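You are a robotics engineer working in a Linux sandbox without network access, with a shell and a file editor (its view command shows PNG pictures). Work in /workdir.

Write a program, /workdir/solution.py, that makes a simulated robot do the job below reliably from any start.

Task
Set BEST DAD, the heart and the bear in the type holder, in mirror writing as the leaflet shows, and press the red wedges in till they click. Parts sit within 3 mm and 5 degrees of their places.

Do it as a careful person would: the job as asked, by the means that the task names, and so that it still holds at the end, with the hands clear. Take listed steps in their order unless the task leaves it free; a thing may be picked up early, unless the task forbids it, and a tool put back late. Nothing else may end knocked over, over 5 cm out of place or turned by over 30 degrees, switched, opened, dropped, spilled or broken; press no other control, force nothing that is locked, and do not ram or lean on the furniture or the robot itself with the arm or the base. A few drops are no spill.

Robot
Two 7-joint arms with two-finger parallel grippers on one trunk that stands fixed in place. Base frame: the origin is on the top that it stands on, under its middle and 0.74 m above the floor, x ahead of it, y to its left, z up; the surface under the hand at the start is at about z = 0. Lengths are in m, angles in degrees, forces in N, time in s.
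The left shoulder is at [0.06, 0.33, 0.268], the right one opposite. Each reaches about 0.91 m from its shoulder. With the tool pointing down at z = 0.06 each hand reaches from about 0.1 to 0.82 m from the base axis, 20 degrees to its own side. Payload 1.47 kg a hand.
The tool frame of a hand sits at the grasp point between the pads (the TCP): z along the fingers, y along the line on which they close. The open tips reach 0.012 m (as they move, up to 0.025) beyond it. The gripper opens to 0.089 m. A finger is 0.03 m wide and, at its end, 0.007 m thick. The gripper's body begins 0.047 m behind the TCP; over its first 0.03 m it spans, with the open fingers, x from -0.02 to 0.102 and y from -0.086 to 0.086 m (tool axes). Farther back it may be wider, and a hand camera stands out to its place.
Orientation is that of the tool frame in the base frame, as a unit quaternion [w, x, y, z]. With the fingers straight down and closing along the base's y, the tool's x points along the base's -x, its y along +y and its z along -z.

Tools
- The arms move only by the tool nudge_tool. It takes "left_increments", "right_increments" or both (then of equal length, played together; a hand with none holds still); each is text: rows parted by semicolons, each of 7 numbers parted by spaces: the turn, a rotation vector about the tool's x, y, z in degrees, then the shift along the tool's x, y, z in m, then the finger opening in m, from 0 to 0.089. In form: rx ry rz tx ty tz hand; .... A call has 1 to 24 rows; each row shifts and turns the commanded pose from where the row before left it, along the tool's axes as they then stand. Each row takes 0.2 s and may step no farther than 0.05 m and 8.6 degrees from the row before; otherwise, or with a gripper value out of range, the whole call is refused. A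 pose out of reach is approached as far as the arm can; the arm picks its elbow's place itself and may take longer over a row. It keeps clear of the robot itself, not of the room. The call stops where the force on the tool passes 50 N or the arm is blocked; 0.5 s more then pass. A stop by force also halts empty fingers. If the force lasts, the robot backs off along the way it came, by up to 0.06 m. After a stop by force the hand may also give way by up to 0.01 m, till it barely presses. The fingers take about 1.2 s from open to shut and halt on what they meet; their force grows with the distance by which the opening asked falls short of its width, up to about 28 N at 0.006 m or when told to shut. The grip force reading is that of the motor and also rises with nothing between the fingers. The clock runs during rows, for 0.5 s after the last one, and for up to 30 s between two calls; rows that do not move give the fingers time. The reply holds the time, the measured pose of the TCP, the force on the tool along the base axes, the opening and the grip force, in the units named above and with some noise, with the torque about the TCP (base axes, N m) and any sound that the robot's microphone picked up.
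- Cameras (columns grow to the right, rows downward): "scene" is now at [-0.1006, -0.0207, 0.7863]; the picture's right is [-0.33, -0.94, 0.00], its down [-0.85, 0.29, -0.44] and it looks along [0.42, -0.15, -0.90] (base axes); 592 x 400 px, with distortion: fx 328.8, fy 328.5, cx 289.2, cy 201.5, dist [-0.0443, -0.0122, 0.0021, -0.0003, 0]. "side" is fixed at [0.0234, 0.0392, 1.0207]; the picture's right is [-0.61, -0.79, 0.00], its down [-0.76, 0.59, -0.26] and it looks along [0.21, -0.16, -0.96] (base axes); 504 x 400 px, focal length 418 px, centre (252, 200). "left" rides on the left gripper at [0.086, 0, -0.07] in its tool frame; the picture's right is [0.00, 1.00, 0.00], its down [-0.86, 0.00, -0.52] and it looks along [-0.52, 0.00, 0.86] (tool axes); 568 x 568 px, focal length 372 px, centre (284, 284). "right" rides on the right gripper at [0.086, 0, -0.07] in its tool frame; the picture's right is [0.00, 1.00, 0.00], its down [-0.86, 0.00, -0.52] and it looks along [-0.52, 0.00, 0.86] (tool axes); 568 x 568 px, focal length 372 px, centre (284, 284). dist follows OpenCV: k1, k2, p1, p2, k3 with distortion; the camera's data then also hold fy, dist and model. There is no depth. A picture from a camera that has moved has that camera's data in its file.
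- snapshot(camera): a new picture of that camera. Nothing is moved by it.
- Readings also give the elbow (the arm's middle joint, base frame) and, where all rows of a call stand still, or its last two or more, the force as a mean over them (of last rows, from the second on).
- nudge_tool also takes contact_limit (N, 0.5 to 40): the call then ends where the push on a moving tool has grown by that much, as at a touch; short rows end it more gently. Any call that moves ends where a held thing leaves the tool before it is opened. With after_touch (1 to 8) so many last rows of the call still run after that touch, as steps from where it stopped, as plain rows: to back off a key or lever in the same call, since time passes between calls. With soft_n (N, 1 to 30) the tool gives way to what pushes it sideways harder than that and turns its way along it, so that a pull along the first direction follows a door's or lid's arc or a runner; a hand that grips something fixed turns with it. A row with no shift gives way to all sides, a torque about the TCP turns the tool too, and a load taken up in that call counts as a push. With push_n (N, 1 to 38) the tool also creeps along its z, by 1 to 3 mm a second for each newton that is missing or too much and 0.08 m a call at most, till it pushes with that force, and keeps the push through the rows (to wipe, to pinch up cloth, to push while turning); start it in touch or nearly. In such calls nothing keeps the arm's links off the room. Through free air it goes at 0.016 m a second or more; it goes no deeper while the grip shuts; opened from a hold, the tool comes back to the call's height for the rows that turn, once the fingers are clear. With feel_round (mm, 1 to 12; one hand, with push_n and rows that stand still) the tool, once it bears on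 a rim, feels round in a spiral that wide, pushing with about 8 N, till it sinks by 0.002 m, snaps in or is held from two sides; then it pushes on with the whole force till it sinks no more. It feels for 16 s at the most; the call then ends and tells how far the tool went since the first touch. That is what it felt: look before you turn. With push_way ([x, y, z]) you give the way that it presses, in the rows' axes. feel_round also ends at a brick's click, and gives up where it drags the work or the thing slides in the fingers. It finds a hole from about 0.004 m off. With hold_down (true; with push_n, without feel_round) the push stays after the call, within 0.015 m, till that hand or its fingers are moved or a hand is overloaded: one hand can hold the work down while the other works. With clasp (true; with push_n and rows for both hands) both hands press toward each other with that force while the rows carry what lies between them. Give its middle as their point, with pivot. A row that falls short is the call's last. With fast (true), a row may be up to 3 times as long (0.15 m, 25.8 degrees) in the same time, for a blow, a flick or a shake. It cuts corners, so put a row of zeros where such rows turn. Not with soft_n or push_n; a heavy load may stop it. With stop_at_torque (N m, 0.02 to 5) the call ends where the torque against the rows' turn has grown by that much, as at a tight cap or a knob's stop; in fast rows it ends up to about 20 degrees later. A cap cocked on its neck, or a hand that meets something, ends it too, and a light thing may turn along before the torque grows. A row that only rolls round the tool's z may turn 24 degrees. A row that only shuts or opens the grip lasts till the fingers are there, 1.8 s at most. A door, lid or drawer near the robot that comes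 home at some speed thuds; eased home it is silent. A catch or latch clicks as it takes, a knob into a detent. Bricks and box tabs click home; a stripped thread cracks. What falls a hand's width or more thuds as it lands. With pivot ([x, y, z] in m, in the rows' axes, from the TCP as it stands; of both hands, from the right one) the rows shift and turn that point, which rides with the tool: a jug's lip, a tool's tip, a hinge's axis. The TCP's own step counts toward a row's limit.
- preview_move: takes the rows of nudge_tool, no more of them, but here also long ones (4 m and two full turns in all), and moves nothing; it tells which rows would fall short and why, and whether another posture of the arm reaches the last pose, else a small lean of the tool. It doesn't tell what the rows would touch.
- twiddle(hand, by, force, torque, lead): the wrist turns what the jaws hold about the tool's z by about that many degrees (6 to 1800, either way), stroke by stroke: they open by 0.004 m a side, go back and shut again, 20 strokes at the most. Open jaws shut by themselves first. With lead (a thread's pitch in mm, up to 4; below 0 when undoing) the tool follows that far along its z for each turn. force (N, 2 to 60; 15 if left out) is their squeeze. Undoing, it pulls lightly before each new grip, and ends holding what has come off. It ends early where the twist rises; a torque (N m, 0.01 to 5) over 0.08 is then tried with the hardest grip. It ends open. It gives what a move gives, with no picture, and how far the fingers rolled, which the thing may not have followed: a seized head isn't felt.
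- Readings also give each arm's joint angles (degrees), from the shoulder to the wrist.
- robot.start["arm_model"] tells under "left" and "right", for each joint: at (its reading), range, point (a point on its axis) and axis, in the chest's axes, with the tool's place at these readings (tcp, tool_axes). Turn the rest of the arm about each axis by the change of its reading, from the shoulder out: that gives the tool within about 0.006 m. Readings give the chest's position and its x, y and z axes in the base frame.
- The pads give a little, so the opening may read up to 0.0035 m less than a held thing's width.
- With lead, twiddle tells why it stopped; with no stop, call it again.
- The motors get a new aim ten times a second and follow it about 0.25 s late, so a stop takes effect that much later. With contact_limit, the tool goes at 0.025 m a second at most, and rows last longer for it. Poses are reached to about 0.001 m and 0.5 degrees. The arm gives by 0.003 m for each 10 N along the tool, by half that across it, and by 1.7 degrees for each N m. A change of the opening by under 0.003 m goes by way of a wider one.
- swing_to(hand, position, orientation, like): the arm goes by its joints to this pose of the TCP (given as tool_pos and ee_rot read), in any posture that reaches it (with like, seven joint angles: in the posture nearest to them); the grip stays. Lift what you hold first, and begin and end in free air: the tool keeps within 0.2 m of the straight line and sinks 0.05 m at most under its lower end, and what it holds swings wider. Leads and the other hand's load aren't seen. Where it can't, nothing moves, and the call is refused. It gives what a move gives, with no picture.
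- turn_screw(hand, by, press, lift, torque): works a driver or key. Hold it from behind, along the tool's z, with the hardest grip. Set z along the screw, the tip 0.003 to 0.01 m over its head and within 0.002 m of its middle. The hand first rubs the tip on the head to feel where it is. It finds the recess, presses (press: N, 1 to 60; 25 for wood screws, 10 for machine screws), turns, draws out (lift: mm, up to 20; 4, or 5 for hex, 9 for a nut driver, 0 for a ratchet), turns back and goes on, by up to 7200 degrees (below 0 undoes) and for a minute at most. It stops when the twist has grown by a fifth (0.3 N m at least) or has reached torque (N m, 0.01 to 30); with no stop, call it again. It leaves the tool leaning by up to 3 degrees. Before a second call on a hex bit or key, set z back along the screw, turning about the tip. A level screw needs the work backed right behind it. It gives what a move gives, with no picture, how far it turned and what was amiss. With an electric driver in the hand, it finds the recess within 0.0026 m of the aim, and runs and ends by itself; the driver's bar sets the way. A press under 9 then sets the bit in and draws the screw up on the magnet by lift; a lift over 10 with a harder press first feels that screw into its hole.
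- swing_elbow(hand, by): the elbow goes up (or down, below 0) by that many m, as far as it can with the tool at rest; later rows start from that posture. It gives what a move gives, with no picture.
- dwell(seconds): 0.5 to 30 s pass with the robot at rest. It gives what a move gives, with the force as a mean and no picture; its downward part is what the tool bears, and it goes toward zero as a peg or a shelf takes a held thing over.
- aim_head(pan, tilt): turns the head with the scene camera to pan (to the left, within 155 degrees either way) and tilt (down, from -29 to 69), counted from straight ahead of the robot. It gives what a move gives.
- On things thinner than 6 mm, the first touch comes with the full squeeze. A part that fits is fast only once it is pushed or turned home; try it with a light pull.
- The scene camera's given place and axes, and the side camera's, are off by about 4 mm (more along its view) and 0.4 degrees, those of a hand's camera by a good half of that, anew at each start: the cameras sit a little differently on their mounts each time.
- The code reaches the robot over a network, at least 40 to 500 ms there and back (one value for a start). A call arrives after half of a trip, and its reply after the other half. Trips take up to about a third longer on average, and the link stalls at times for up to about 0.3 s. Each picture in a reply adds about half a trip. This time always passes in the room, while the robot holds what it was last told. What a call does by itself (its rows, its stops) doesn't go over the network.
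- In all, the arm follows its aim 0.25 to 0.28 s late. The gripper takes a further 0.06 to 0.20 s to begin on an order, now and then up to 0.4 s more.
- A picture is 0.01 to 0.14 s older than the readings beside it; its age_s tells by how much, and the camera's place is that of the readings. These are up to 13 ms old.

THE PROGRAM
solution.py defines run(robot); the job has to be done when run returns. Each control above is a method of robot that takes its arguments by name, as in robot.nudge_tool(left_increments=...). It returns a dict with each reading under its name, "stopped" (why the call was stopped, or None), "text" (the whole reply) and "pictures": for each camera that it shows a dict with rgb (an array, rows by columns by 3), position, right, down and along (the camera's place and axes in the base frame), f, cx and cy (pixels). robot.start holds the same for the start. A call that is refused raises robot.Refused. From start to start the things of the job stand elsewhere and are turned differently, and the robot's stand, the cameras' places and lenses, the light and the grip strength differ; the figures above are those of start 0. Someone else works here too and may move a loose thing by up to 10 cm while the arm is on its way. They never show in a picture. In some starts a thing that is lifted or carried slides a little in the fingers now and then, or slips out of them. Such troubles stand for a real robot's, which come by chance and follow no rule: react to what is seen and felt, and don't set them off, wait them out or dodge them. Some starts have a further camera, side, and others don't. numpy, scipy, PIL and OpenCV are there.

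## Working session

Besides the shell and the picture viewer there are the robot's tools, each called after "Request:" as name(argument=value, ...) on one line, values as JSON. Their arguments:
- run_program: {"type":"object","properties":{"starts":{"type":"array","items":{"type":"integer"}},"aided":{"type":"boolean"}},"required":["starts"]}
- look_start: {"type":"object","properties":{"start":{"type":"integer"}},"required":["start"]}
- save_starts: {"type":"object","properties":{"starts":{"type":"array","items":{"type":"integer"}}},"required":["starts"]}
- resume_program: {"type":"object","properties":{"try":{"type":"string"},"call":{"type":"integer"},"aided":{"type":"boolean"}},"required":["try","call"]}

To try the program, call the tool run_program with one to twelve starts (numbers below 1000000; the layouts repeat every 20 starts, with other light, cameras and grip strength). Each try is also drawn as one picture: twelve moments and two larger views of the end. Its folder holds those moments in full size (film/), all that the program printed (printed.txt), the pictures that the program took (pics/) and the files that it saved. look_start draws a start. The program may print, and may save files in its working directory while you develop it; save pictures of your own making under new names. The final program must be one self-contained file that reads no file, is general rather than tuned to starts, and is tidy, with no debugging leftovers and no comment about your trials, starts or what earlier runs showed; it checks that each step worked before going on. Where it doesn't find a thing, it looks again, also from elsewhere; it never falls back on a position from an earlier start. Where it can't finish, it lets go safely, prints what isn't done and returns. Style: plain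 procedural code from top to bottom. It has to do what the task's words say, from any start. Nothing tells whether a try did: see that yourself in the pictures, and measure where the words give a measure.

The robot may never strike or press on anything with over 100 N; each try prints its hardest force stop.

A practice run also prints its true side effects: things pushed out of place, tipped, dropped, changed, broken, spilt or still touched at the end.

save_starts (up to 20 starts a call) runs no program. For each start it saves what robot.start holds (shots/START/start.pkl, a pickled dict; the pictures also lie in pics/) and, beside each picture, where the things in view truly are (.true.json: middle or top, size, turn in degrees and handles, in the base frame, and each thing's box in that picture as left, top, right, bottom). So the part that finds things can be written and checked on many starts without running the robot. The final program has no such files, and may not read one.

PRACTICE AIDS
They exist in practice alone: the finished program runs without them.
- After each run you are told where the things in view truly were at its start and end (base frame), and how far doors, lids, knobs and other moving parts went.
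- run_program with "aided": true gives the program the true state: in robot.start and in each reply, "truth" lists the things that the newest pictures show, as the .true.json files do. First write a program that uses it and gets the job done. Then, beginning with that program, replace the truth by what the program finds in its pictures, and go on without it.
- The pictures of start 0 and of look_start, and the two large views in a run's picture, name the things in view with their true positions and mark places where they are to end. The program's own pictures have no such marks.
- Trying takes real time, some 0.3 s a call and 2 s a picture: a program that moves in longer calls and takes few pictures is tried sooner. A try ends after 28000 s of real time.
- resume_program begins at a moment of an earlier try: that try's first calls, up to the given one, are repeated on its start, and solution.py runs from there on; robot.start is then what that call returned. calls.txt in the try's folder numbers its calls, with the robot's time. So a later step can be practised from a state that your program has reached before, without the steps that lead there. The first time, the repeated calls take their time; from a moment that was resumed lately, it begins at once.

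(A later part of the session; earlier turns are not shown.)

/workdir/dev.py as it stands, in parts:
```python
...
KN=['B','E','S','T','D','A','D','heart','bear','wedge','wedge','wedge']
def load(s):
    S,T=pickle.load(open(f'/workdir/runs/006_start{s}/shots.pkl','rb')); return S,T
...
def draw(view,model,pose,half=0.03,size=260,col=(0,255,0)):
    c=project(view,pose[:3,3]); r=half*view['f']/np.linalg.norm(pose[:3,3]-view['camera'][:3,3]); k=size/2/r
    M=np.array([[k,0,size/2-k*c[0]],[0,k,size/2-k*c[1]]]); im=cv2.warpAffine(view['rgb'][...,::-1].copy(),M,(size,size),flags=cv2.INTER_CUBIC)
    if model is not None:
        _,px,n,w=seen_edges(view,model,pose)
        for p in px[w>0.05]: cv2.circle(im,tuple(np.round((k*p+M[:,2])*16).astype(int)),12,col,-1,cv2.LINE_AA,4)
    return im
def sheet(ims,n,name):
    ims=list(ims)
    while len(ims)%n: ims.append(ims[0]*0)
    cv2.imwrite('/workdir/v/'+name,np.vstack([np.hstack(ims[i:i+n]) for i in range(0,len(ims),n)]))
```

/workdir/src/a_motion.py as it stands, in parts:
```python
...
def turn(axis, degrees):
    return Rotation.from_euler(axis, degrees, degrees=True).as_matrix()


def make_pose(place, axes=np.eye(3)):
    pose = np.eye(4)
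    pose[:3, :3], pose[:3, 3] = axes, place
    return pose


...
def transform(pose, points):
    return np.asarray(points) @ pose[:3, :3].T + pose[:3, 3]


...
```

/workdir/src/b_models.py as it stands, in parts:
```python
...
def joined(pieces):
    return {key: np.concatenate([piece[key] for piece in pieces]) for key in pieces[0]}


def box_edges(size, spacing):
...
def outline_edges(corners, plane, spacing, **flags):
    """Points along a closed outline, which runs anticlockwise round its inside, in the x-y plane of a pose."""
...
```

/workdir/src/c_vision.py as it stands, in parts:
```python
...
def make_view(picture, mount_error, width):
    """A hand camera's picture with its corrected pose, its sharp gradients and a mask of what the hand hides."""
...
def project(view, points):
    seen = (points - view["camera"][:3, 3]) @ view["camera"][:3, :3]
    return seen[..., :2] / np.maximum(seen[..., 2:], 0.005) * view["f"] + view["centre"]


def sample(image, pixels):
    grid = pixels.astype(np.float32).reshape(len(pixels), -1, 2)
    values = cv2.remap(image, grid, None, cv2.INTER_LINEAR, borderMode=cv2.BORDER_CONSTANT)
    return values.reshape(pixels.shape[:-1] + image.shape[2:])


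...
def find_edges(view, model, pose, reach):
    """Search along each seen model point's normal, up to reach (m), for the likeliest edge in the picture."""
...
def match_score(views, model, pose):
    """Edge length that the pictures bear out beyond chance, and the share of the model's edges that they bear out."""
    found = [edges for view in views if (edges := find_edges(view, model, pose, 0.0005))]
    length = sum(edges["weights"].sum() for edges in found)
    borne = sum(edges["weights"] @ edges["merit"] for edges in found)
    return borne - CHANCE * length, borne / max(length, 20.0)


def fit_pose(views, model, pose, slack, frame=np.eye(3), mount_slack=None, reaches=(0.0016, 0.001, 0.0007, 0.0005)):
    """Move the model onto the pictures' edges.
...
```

View /workdir/v/a.png

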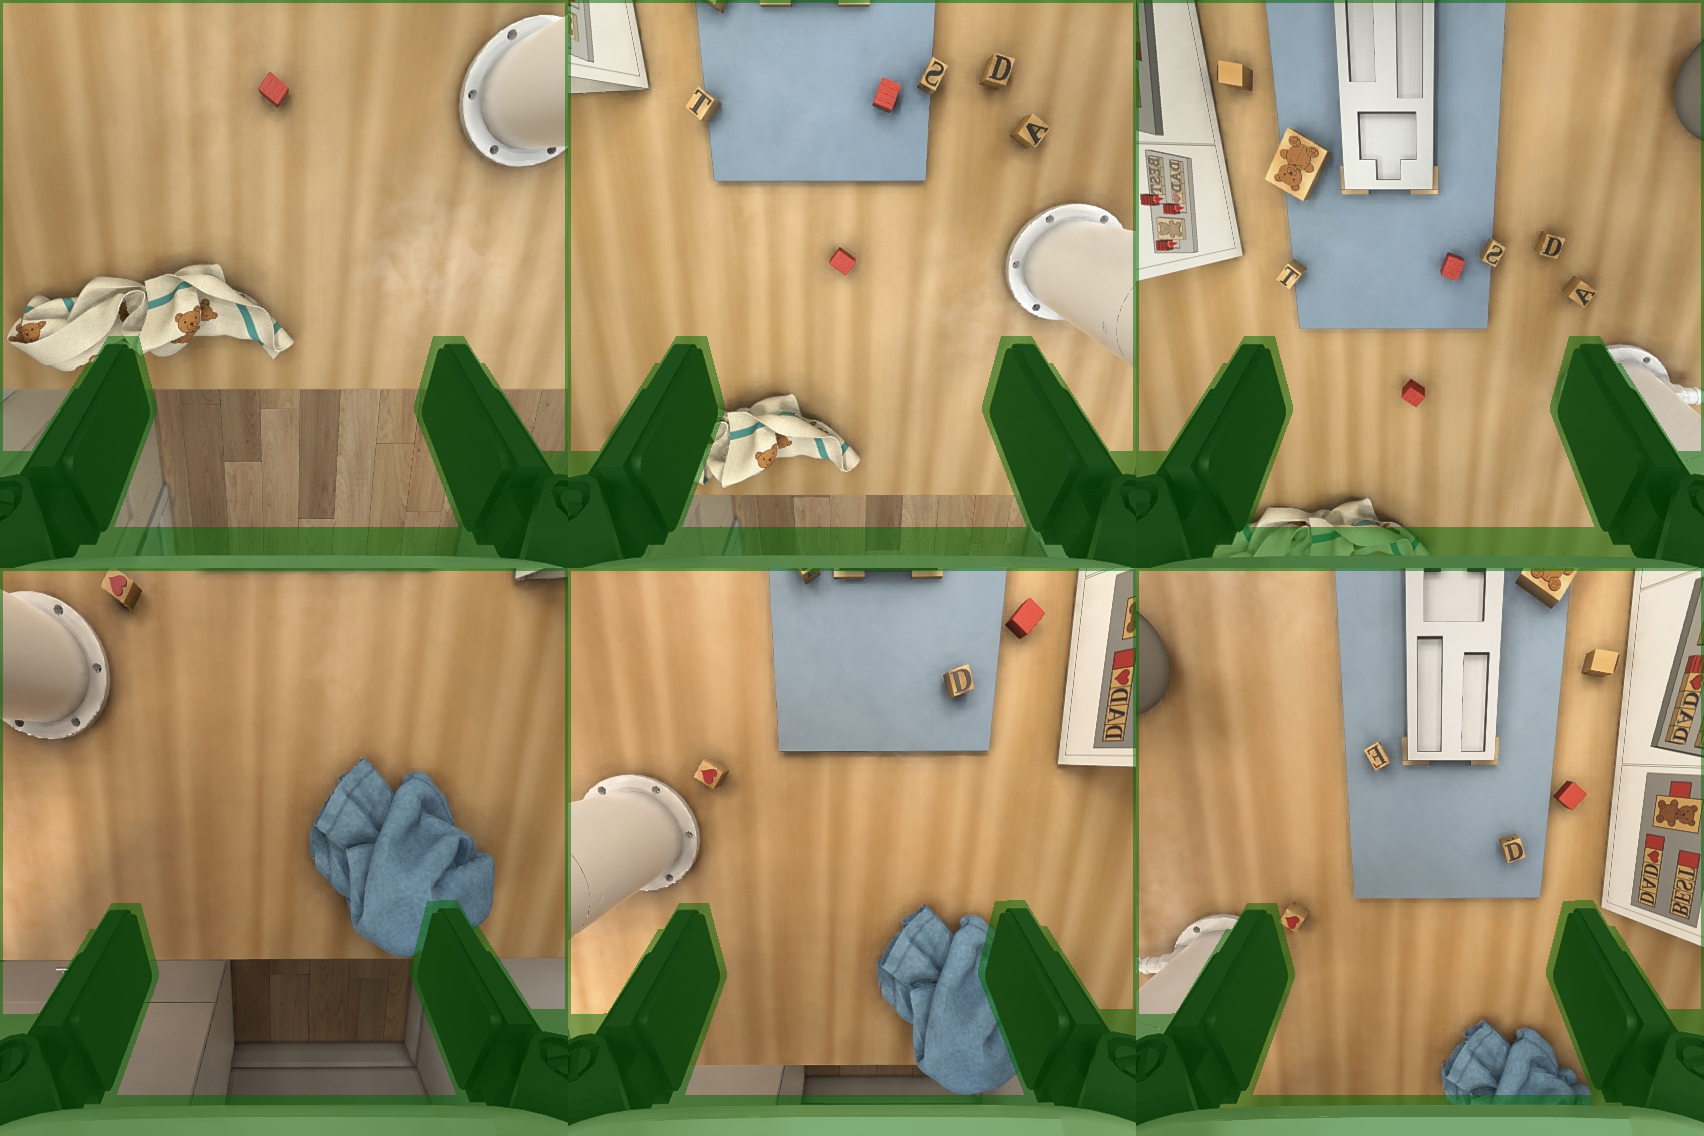

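```bash
cd /workdir; cat > /tmp/g.py <<'E'
exec(open('/workdir/dev.py').read())
cal=pickle.load(open('/workdir/cal.pkl','rb'))
inst=[]
for s in (2,5,16,17,15,8):
    S,T=load(s)
    for i in range(12):
        t=T[i]
        if t['tilt']: continue
        V=[make_view(p,cal[s,sd],w) for tag,sd,p,w in S if isinstance(tag,tuple) and tag[0]==i]
        V=[v for v in V if np.linalg.norm(v['camera'][:3,3]-t['centre'])<0.2]
        if len(V)<2 or (s,i)==(5,7): continue
        h=0.020 if i>8 else 0.0215
        inst.append([KN[i],V,make_pose([*t['centre'][:2],t['foot_top_z'][0]+h/2],turn('z',t['yaw'])),s,t])
sizes={k:np.array([t['size'][0],t['size'][1],0.020 if k=='wedge' else 0.0215]) for k,_,_,_,t in inst}
SL=np.array([.002,.002,.001,.003,.003,.03])
for it in range(3):
    for k in sizes:
        m=joined(box_edges(sizes[k],0.001)); A=[];b=[];W=[]
        for I in inst:
            if I[0]!=k: continue
            I[2],_=fit_pose(I[1],m,I[2],SL,reaches=(.0012,.001,.0007,.0005))
            for v in I[1]:
                e=find_edges(v,m,I[2],0.0006); P=e['points']
                f=lambda P:((project(v,transform(I[2],P))-e['pixels'])*e['normals']).sum(1)
                r=f(P); A.append(np.stack([(f(P*(1+u*1e-4/sizes[k]))-r)/0.1 for u in np.eye(3)],1)); b.append(r); W.append(e['weights']*e['merit']/(0.5+r*r))
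        A,b,W=np.vstack(A),np.concatenate(b),np.concatenate(W)
        sizes[k]=sizes[k]-1.5*np.linalg.solve((A.T*W)@A,(A.T*W)@b)/1000
for k in sizes: print(k,sizes[k]*1000,np.array([(I[2][2,3]-sizes[k][2]/2-I[4]['foot_top_z'][0])*1000 for I in inst if I[0]==k]).mean().round(2),np.array([np.linalg.norm(I[2][:2,3]-I[4]['centre'][:2])*1000 for I in inst if I[0]==k]).round(1))
pickle.dump(([(k,[{a:b for a,b in v.items() if a not in('gx','gy')} for v in V],p) for k,V,p,s,t in inst],sizes),open('/tmp/inst.pkl','wb'))
E
python3 /tmp/g.py; cat > /tmp/g2.py <<'E'
exec(open('/workdir/dev.py').read())
inst,sizes=pickle.load(open('/tmp/inst.pkl','rb'))
ims=[];out={}
for k in sizes:
    w,d,h=sizes[k]; res=0.0001; hw=0.028 if k=='bear' else 0.0125
    g=np.arange(-hw,hw,res)+res/2; X,Y=np.meshgrid(g,-g)
    def stack(rel):
        st=[]
        for kk,V,p in inst:
            if kk!=k: continue
            for v in V:
                im=sample(v['rgb'].astype(np.float32),project(v,transform(p,np.stack([X,Y,X*0+h/2+rel],-1))))[...,1]
                ins=(abs(X)<w/2-.001)&(abs(Y)<d/2-.001); lo,hi=np.percentile(im[ins],[10,85]); st.append((im-lo)/(hi-lo))
        return np.array(st),ins
    var=[]
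    for rel in (0,.0005,.001,.0015,.002):
        st,ins=stack(rel); var.append(st.var(0)[ins].mean())
    print(k,len(st),np.round(var,3))
    st,ins=stack(0.0004 if k=='wedge' else 0.0013); m=np.percentile(st,65,axis=0); out[k]=m
    ims.append(cv2.resize(np.uint8(np.clip(m*170+40,0,255)),(300,300),interpolation=cv2.INTER_AREA))
# S front
k='S';w,d,h=sizes[k];g=np.arange(-.0125,.0125,1e-4)+5e-5;X,Y=np.meshgrid(g,-g);st=[]
for kk,V,p in inst:
    for v in V:
        s=v['camera'][:3,3]-p[:3,3]; s/=np.linalg.norm(s)
        if kk==k and -p[:3,1]@s>0.35:
            im=sample(v['rgb'].astype(np.float32),project(v,transform(p,np.stack([X,X*0-d/2,Y],-1))))[...,1]; ins=(abs(X)<w/2-.001)&(abs(Y)<h/2-.001)
            lo,hi=np.percentile(im[ins],[2,70]); st.append((im-lo)/(hi-lo))
m=np.median(st,0); out['Smark']=m; print(len(st)); ims.append(cv2.resize(np.uint8(np.clip(m*170+40,0,255)),(300,300)))
sheet(ims,5,'a.png'); pickle.dump(out,open('/tmp/glyph.pkl','wb'))
E
python3 /tmp/g2.py
```

```text
B [17.73 21.83 20.77] 0.42 [0.5 0.8 0.9]
E [15.74 21.84 20.8 ] 0.48 [0.4 0.6 0.  0.5 0.7]
S [14.76 21.79 20.66] 1.24 [0.3 0.1 0.8 0.4]
D [18.79 21.78 20.85] 0.51 [0.5 0.4 0.5 0.9 0.6 0.3 0.4 0.1 0.1 0.7]
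T [16.64 21.87 20.82] 0.68 [0.5 0.6]
bear [39.72 51.81 21.14] 0.75 [0.5 0.1 0.2]
wedge [17.56 21.55 19.36] 0.99 [0.2 0.2 0.5 0.2 0.5 0.8 0.4 0.1]
heart [19.73 21.74 20.83] 0.31 [0.4 0.1 0.3]
B 9 [0.07 0.06 0.05 0.05 0.06]
E 14 [0.06 0.04 0.03 0.03 0.04]
S 12 [0.07 0.06 0.06 0.06 0.07]
D 29 [0.06 0.05 0.04 0.05 0.06]
T 6 [0.04 0.03 0.02 0.03 0.04]
bear 9 [0.04 0.03 0.03 0.03 0.04]
wedge 24 [0.26 0.24 0.25 0.29 0.38]
heart 9 [0.02 0.02 0.01 0.01 0.02]
2
```

View /workdir/v/a.png

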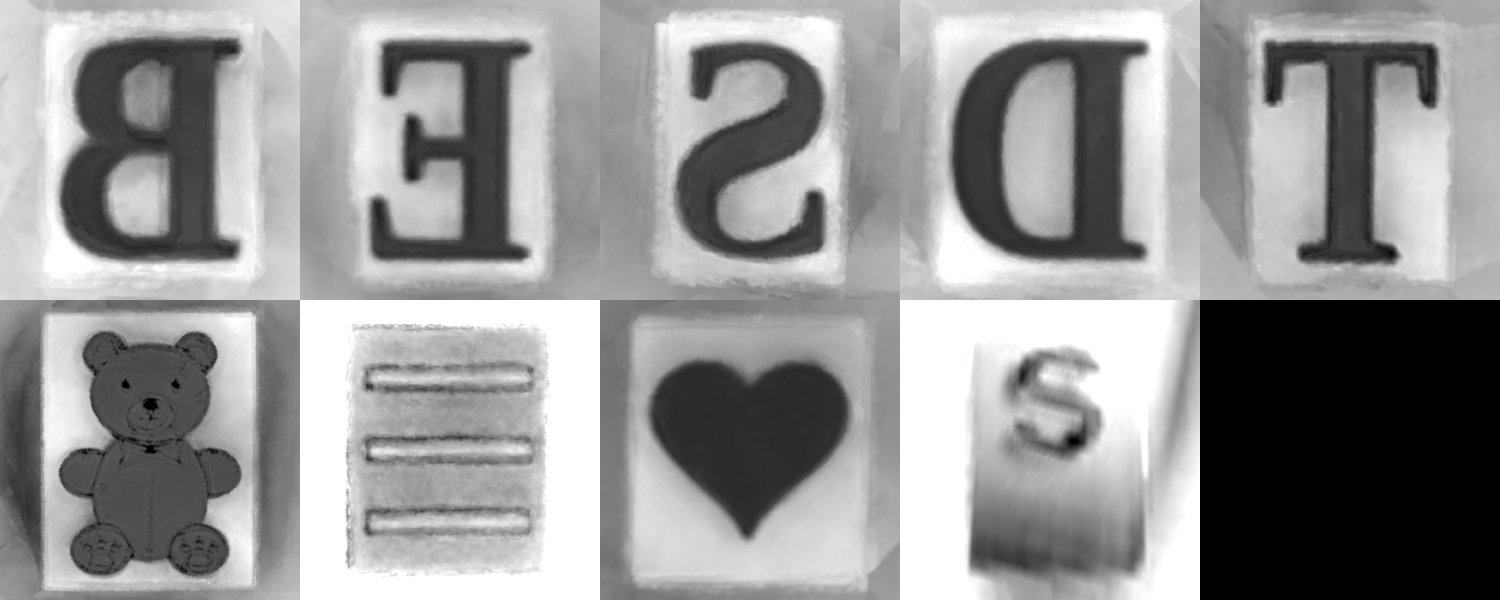

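```bash
cd /workdir; cat > /tmp/g3.py <<'E'
exec(open('/workdir/dev.py').read())
cal=pickle.load(open('/workdir/cal.pkl','rb'))
inst,sizes=pickle.load(open('/tmp/inst.pkl','rb'))
inst=[I for I in inst if I[0]!='A']
for I in inst: I[1][:]=[make_view(dict(rgb=v['rgb'],right=v['camera'][:3,0],down=v['camera'][:3,1],along=v['camera'][:3,2],position=v['camera'][:3,3],f=v['f'],cx=284,cy=284),np.zeros(6),0.089) for v in I[1]]
inst=[list(I) for I in inst]
sizes['A']=np.array([.02075,.0218,.0208])
m=joined(box_edges(sizes['A'],0.001))
for s in (2,5,16,17,15,8):
    S,T=load(s); t=T[5]
    V=[make_view(p,cal[s,sd],w) for tag,sd,p,w in S if isinstance(tag,tuple) and tag[0]==5]
    V=[v for v in V if np.linalg.norm(v['camera'][:3,3]-t['centre'])<0.2]
    print(s,len(V),t['name'],t['size'],t['tilt'])
    if V and not t['tilt']:
        p,_=fit_pose(V,m,make_pose([*t['centre'][:2],t['foot_top_z'][0]+.0109],turn('z',t['yaw'])),np.array([.002,.002,.0003,.003,.003,.03])); inst.append(['A',V,p])
S=pickle.load(open('runs/004_start1/shots.pkl','rb'))[3:]
t=[x[0] for x in S if x[0]['size'][0]==0.021][0]
V=[make_view(p,np.zeros(6),0.06) for tt,p,r in S if tt==t][:3]
p,mm=fit_pose(V,m,make_pose([*t['centre'][:2],t['foot_top_z'][0]+.0109],turn('z',t['yaw'])),np.array([.001,.001,.0003,.003,.003,.03]),mount_slack=MS,reaches=(.004,.003,.002,.001,.0007,.0005))
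print(mm*1000,match_score(V,m,p)); inst.append(['A',V,p])
sheet([draw(v,m,I[2],0.02,200) for I in inst if I[0]=='A' for v in I[1]],6,'a.png')
pickle.dump((inst,sizes),open('/tmp/inst2.pkl','wb'))
E
python3 /tmp/g3.py
```

```text
2 1 wood type letter [0.021, 0.022, 0.023] 0
5 1 wood type letter [0.021, 0.022, 0.023] 0
16 1 wood type letter [0.021, 0.022, 0.023] 90
17 0 wood type letter [0.021, 0.022, 0.023] 0
15 1 wood type letter [0.021, 0.022, 0.023] 0
8 0 wood type letter [0.021, 0.022, 0.023] 0
[ 0.29  0.73 -0.51 -2.03  1.83  3.12] (np.float64(132.96625622095647), np.float64(0.5558286163647366))
```

View /workdir/v/a.png

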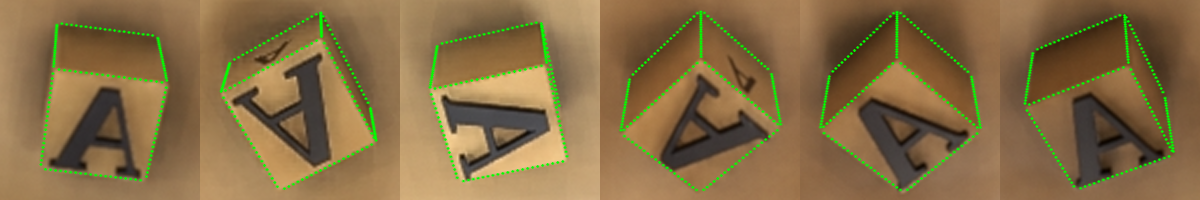

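```bash
cd /workdir; cat > /tmp/g4.py <<'E'
exec(open('/workdir/dev.py').read())
from scipy.ndimage import gaussian_filter1d
inst,sizes=pickle.load(open('/tmp/inst2.pkl','rb'))
ims=[];txt={}
SL=np.array([.002,.002,.001,.003,.003,.03])
for k in 'B E S T D A heart bear'.split():
    w,d,h=sizes[k]; h=0.021; size=np.array([w,d,h]); res=0.0001; hw=0.028 if k=='bear' else 0.0125
    g=np.arange(-hw,hw,res)+res/2; X,Y=np.meshgrid(g,g); ins=(abs(X)<w/2-.0006)&(abs(Y)<d/2-.0006)
    II=[I for I in inst if I[0]==k]; rel=0.0013
    for it in range(3):
        st=[]
        for kk,V,p in II:
            for v in V:
                im=sample(v['rgb'].astype(np.float32),project(v,transform(p,np.stack([X,Y,X*0+h/2+rel],-1))))[...,1]
                lo,hi=np.percentile(im[ins],[15,85]); st.append((im-lo)/(hi-lo))
        m=cv2.GaussianBlur(np.percentile(st,65,axis=0),(0,0),1); mask=np.uint8((m<0.45)&ins)
        mask=cv2.morphologyEx(mask,cv2.MORPH_OPEN,np.ones((3,3)))
        cs,hier=cv2.findContours(mask,cv2.RETR_CCOMP,cv2.CHAIN_APPROX_NONE); polys=[]
        for c,hh in zip(cs,hier[0]):
            if cv2.contourArea(c)<(600 if k!='bear' else 5000): continue
            P=g[c[:,0,:]]; P=gaussian_filter1d(P,1.5,axis=0,mode='wrap')
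            area=np.sum(P[:,0]*np.roll(P[:,1],-1)-P[:,1]*np.roll(P[:,0],-1))
            if (area>0)!=(hh[3]<0): P=P[::-1]
            polys.append(P)
        def model(polys,rel,sp=0.001): return joined(box_edges(size,0.001)+[outline_edges(P,make_pose([0,0,h/2+rel]),sp,relief=rel,dark_inside=True) for P in polys])
        M=model(polys,rel)
        for I in II: I[2],_=fit_pose(I[1],M,I[2],SL,reaches=(.001,.0007,.0005))
    def simp(P,grow):
        t=np.roll(P,-3,0)-np.roll(P,3,0); t/=np.linalg.norm(t,axis=1,keepdims=True); Q=P+grow*np.stack([t[:,1],-t[:,0]],1)
        return np.round(cv2.approxPolyDP((Q*1000).astype(np.float32)[:,None],0.3 if k=='bear' else 0.2,True)[:,0].astype(float),1)/1000
    sc={}
    for rel in (.001,.0013,.0016):
      for grow in (-.00015,-.00005,.00005,.00015):
        M=model([simp(P,grow) for P in polys],rel); sc[rel,grow]=np.mean([match_score(I[1],M,I[2])[1] for I in II])
    b=max(sc,key=sc.get); print(k,b,round(sc[b],3),[round(sc[r,b[1]],3) for r in (.001,.0013,.0016)])
    grow=max((g_ for r,g_ in sc if r==.0013),key=lambda g_:sc[.0013,g_])
    Ps=[simp(P,grow) for P in polys]; M=model(Ps,.0013)
    txt[k]=[' '.join('%g,%g'%(round(x*1000,1)+0,round(y*1000,1)+0) for x,y in P) for P in Ps]
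    ims+= [draw(I[1][-1],M,I[2],0.018 if k!='bear' else .04,200) for I in II[:2]]
sheet(ims,8,'a.png'); json.dump(txt,open('/workdir/glyphs.json','w')); print({k:[len(t.split()) for t in v] for k,v in txt.items()})
E
python3 /tmp/g4.py
```

```text
B (0.0016, -0.00015) 0.608 [np.float64(0.593), np.float64(0.603), np.float64(0.608)]
E (0.0016, -0.00015) 0.692 [np.float64(0.676), np.float64(0.687), np.float64(0.692)]
S (0.0016, -0.00015) 0.68 [np.float64(0.66), np.float64(0.672), np.float64(0.68)]
T (0.0016, -0.00015) 0.703 [np.float64(0.692), np.float64(0.7), np.float64(0.703)]
D (0.0016, -5e-05) 0.669 [np.float64(0.657), np.float64(0.666), np.float64(0.669)]
A (0.0016, -0.00015) 0.65 [np.float64(0.636), np.float64(0.646), np.float64(0.65)]
heart (0.0016, -0.00015) 0.689 [np.float64(0.673), np.float64(0.682), np.float64(0.689)]
bear (0.0016, -0.00015) 0.708 [np.float64(0.686), np.float64(0.7), np.float64(0.708)]
{'B': [22, 9, 11], 'E': [38], 'S': [42], 'T': [29], 'D': [21, 12], 'A': [25], 'heart': [19], 'bear': [61]}
```

View /workdir/v/a.png

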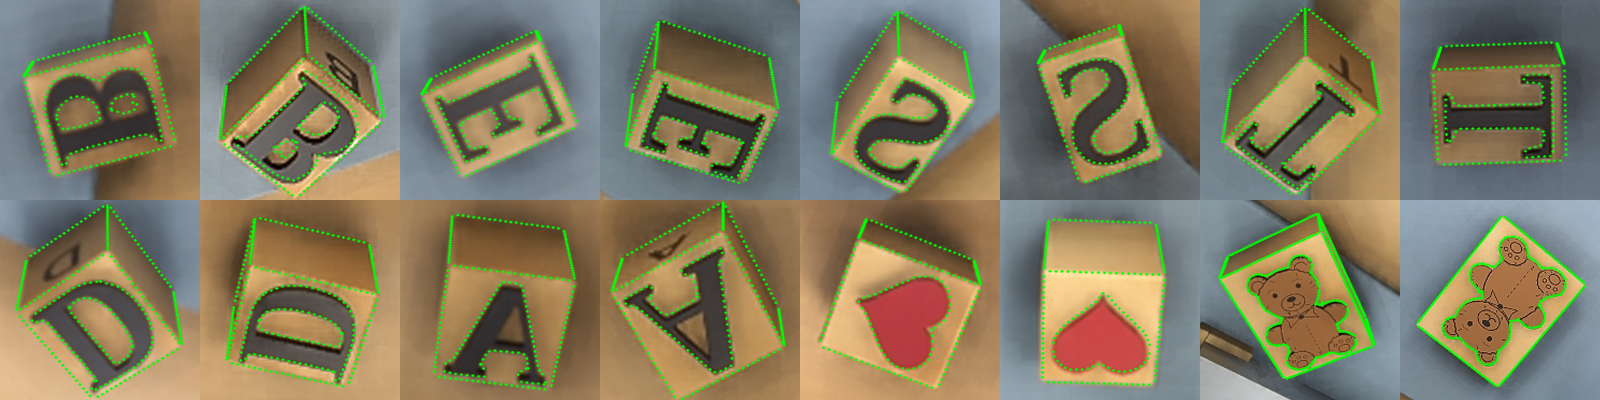

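```bash
cd /workdir; ls -la . src runs v | head -100; cat src/a_motion.py
```

```text
.:
total 68
drwxr-xr-x  8 agent agent  4096 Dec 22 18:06 .
drwxr-xr-x 22 root  root   4096 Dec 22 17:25 ..
-rw-r--r--  1 agent agent  1141 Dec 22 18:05 cal.pkl
-rw-r--r--  1 agent agent  1515 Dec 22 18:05 dev.py
-rw-r--r--  1 agent agent  2661 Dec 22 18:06 glyphs.json
-rw-r--r--  1 agent agent  2831 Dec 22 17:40 lib.py
drwxr-xr-x  2 agent agent  4096 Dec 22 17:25 pics
drwxr-xr-x 12 agent agent  4096 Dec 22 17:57 runs
drwxr-xr-x 22 agent agent  4096 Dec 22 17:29 shots
-rw-r--r--  1 agent agent 10120 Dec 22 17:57 solution.py
drwxr-xr-x  2 agent agent  4096 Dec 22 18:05 src
drwxr-xr-x  3 agent agent  4096 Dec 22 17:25 start0
drwxr-xr-x  2 agent agent  4096 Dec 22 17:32 v
-rw-r--r--  1 agent agent   837 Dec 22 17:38 vis.py

runs:
total 48
drwxr-xr-x 12 agent agent 4096 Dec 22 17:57 .
drwxr-xr-x  8 agent agent 4096 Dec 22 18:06 ..
drwxr-xr-x  4 agent agent 4096 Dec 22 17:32 002_start0
drwxr-xr-x  4 agent agent 4096 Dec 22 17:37 003_start0
drwxr-xr-x  4 agent agent 4096 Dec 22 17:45 004_start1
drwxr-xr-x  4 agent agent 4096 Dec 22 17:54 005_start14
drwxr-xr-x  4 agent agent 4096 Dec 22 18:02 006_start15
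drwxr-xr-x  4 agent agent 4096 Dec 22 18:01 006_start16
drwxr-xr-x  4 agent agent 4096 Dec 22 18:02 006_start17
drwxr-xr-x  4 agent agent 4096 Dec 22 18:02 006_start2
drwxr-xr-x  4 agent agent 4096 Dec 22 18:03 006_start5
drwxr-xr-x  4 agent agent 4096 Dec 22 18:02 006_start8

src:
total 28
drwxr-xr-x 2 agent agent 4096 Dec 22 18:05 .
drwxr-xr-x 8 agent agent 4096 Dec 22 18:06 ..
-rw-r--r-- 1 agent agent 4757 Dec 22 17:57 a_motion.py
-rw-r--r-- 1 agent agent 2606 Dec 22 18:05 b_models.py
-rw-r--r-- 1 agent agent 7305 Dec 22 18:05 c_vision.py

v:
total 16564
drwxr-xr-x 2 agent agent    4096 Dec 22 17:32 .
drwxr-xr-x 8 agent agent    4096 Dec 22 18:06 ..
-rw-r--r-- 1 agent agent  881499 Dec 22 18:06 a.png
-rw-r--r-- 1 agent agent 1590168 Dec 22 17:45 b.png
-rw-r--r-- 1 agent agent 2872390 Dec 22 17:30 m0.png
-rw-r--r-- 1 agent agent 2881979 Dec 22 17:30 m12.png
-rw-r--r-- 1 agent agent 2925041 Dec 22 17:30 m16.png
-rw-r--r-- 1 agent agent 2908253 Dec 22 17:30 m4.png
-rw-r--r-- 1 agent agent 2875091 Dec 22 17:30 m8.png
import cv2
import numpy as np
from scipy.ndimage import map_coordinates
from scipy.spatial.transform import Rotation

SIDES = {"left": 1, "right": -1}
FINGERS_DOWN = np.diag([-1.0, 1.0, -1.0])
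WIDE_OPEN = 0.089
FINGER_HALF_WIDTH = 0.015
BOARD_SIZE = np.array([0.49, 0.21, 0.009])
HOLDER_SIZE = np.array([0.186, 0.084, 0.0157])
LEAFLET_SIZE = np.array([0.42, 0.193, 0.265])
LEAFLET_LEAN = np.radians(27)


# ---------------------------------------------------------------- poses

def turn(axis, degrees):
    return Rotation.from_euler(axis, degrees, degrees=True).as_matrix()


def make_pose(place, axes=np.eye(3)):
    pose = np.eye(4)
    pose[:3, :3], pose[:3, 3] = axes, place
    return pose


def inverse(pose):
    return make_pose(-pose[:3, 3] @ pose[:3, :3], pose[:3, :3].T)


def transform(pose, points):
    return np.asarray(points) @ pose[:3, :3].T + pose[:3, 3]


def nudged(pose, step):
    """The pose after a shift (m) and a turn (rad) along its own axes."""
    return pose @ make_pose(step[:3], Rotation.from_rotvec(step[3:]).as_matrix())


def shifted(pose, shift):
    return make_pose(pose[:3, 3] + shift, pose[:3, :3])


def difference(first, second):
    """Distance (m) and angle (degrees) between two poses."""
    cosine = (np.trace(first[:3, :3].T @ second[:3, :3]) - 1) / 2
    return np.linalg.norm(first[:3, 3] - second[:3, 3]), np.degrees(np.arccos(np.clip(cosine, -1, 1)))


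def heading(pose):
    return np.degrees(np.arctan2(pose[1, 0], pose[0, 0]))


def tool_pose(place, yaw, pitch=0.0, roll=0.0):
    return make_pose(place, turn("z", yaw) @ FINGERS_DOWN @ turn("y", pitch) @ turn("x", roll))


def tool_angles(pose):
    yaw, pitch, roll = Rotation.from_matrix(pose[:3, :3] @ FINGERS_DOWN).as_euler("ZYX", degrees=True)
    return np.array([yaw, pitch, -roll])


def wrapped(degrees):
    return (degrees + 180) % 360 - 180


# ---------------------------------------------------------------- the hand and what is in its way

def tip_reach(width):
    """How far the finger tips stand beyond the TCP at this opening."""
    return np.interp(width, [0, 0.015, 0.022, 0.03, 0.04, 0.06, 0.075, 0.089],
                     [0.0245, 0.0253, 0.0253, 0.025, 0.0241, 0.0211, 0.0175, 0.0122])


def finger_boxes(width):
    """Plate, back, knuckle and link of each finger as (low corner, high corner) in the tool frame."""
    tip, inner = tip_reach(width), width / 2
    shapes = [(FINGER_HALF_WIDTH, inner, inner + 0.007, tip - 0.039, tip),
              (0.010, inner + 0.007, inner + 0.012, tip - 0.039, tip - 0.006),
              (0.013, inner + 0.002, inner + 0.021, tip - 0.058, tip - 0.036),
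              (0.013, inner + 0.002, 0.058 + 0.32 * width, -0.075, tip - 0.055)]
    return [(np.array([-x, min(s * y0, s * y1), z0]), np.array([x, max(s * y0, s * y1), z1]))
            for x, y0, y1, z0, z1 in shapes for s in (-1, 1)]


def box_points(low, high, spacing):
    """Points on the surface of a box."""
    counts = np.ceil((high - low) / spacing).astype(int) + 1
    index = np.indices(counts).reshape(3, -1).T
    outside = ((index == 0) | (index == counts - 1)).any(1)
    return low + index[outside] / (counts - 1) * (high - low)


def hand_points(width):
    fingers = [box_points(low, high, 0.005 if high[2] > -0.005 else 0.013) for low, high in finger_boxes(width)]
    body = [((-0.027, -0.052, -0.09), (0.027, 0.052, -0.047)), ((-0.037, -0.052, -0.16), (0.037, 0.052, -0.09)),
            ((0.068, -0.014, -0.098), (0.104, 0.014, -0.062)), ((0.037, -0.006, -0.125), (0.075, 0.006, -0.085))]
    angle, height = np.meshgrid(np.radians(np.arange(0, 360, 30)), np.arange(-0.30, -0.16, 0.025))
    wrist = np.stack([0.046 * np.cos(angle), 0.046 * np.sin(angle), height], -1).reshape(-1, 3)
    return np.vstack(fingers + [box_points(np.array(a), np.array(b), 0.018) for a, b in body] + [wrist])


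def box_distance(points, pose, size):
    beyond = np.abs((points - pose[:3, 3]) @ pose[:3, :3]) - size / 2
    return np.linalg.norm(np.maximum(beyond, 0), axis=-1) + np.minimum(beyond.max(-1), 0)


def room_clearance(job, points):
    """Least distance of the points from the leaflet, the robot's columns and loose clutter, less a margin."""
    gaps = [np.linalg.norm(points[:, :2] - hand["shoulder"], axis=1).min() - 0.062 for hand in job["hands"].values()]
    gaps.append(np.linalg.norm(points[:, :2], axis=1).min() - 0.057)
    if job["leaflet"] is not None:
        x, y, z = transform(inverse(job["leaflet"]), points).T
        front = z * np.sin(LEAFLET_LEAN) - y * np.cos(LEAFLET_LEAN)
        beside, above, behind = np.abs(x) - LEAFLET_SIZE[0] / 2, z - LEAFLET_SIZE[2], y - LEAFLET_SIZE[1]
        gaps.append(np.maximum.reduce([front, beside, above, behind]).min() - 0.005)
    return min(gaps)
```

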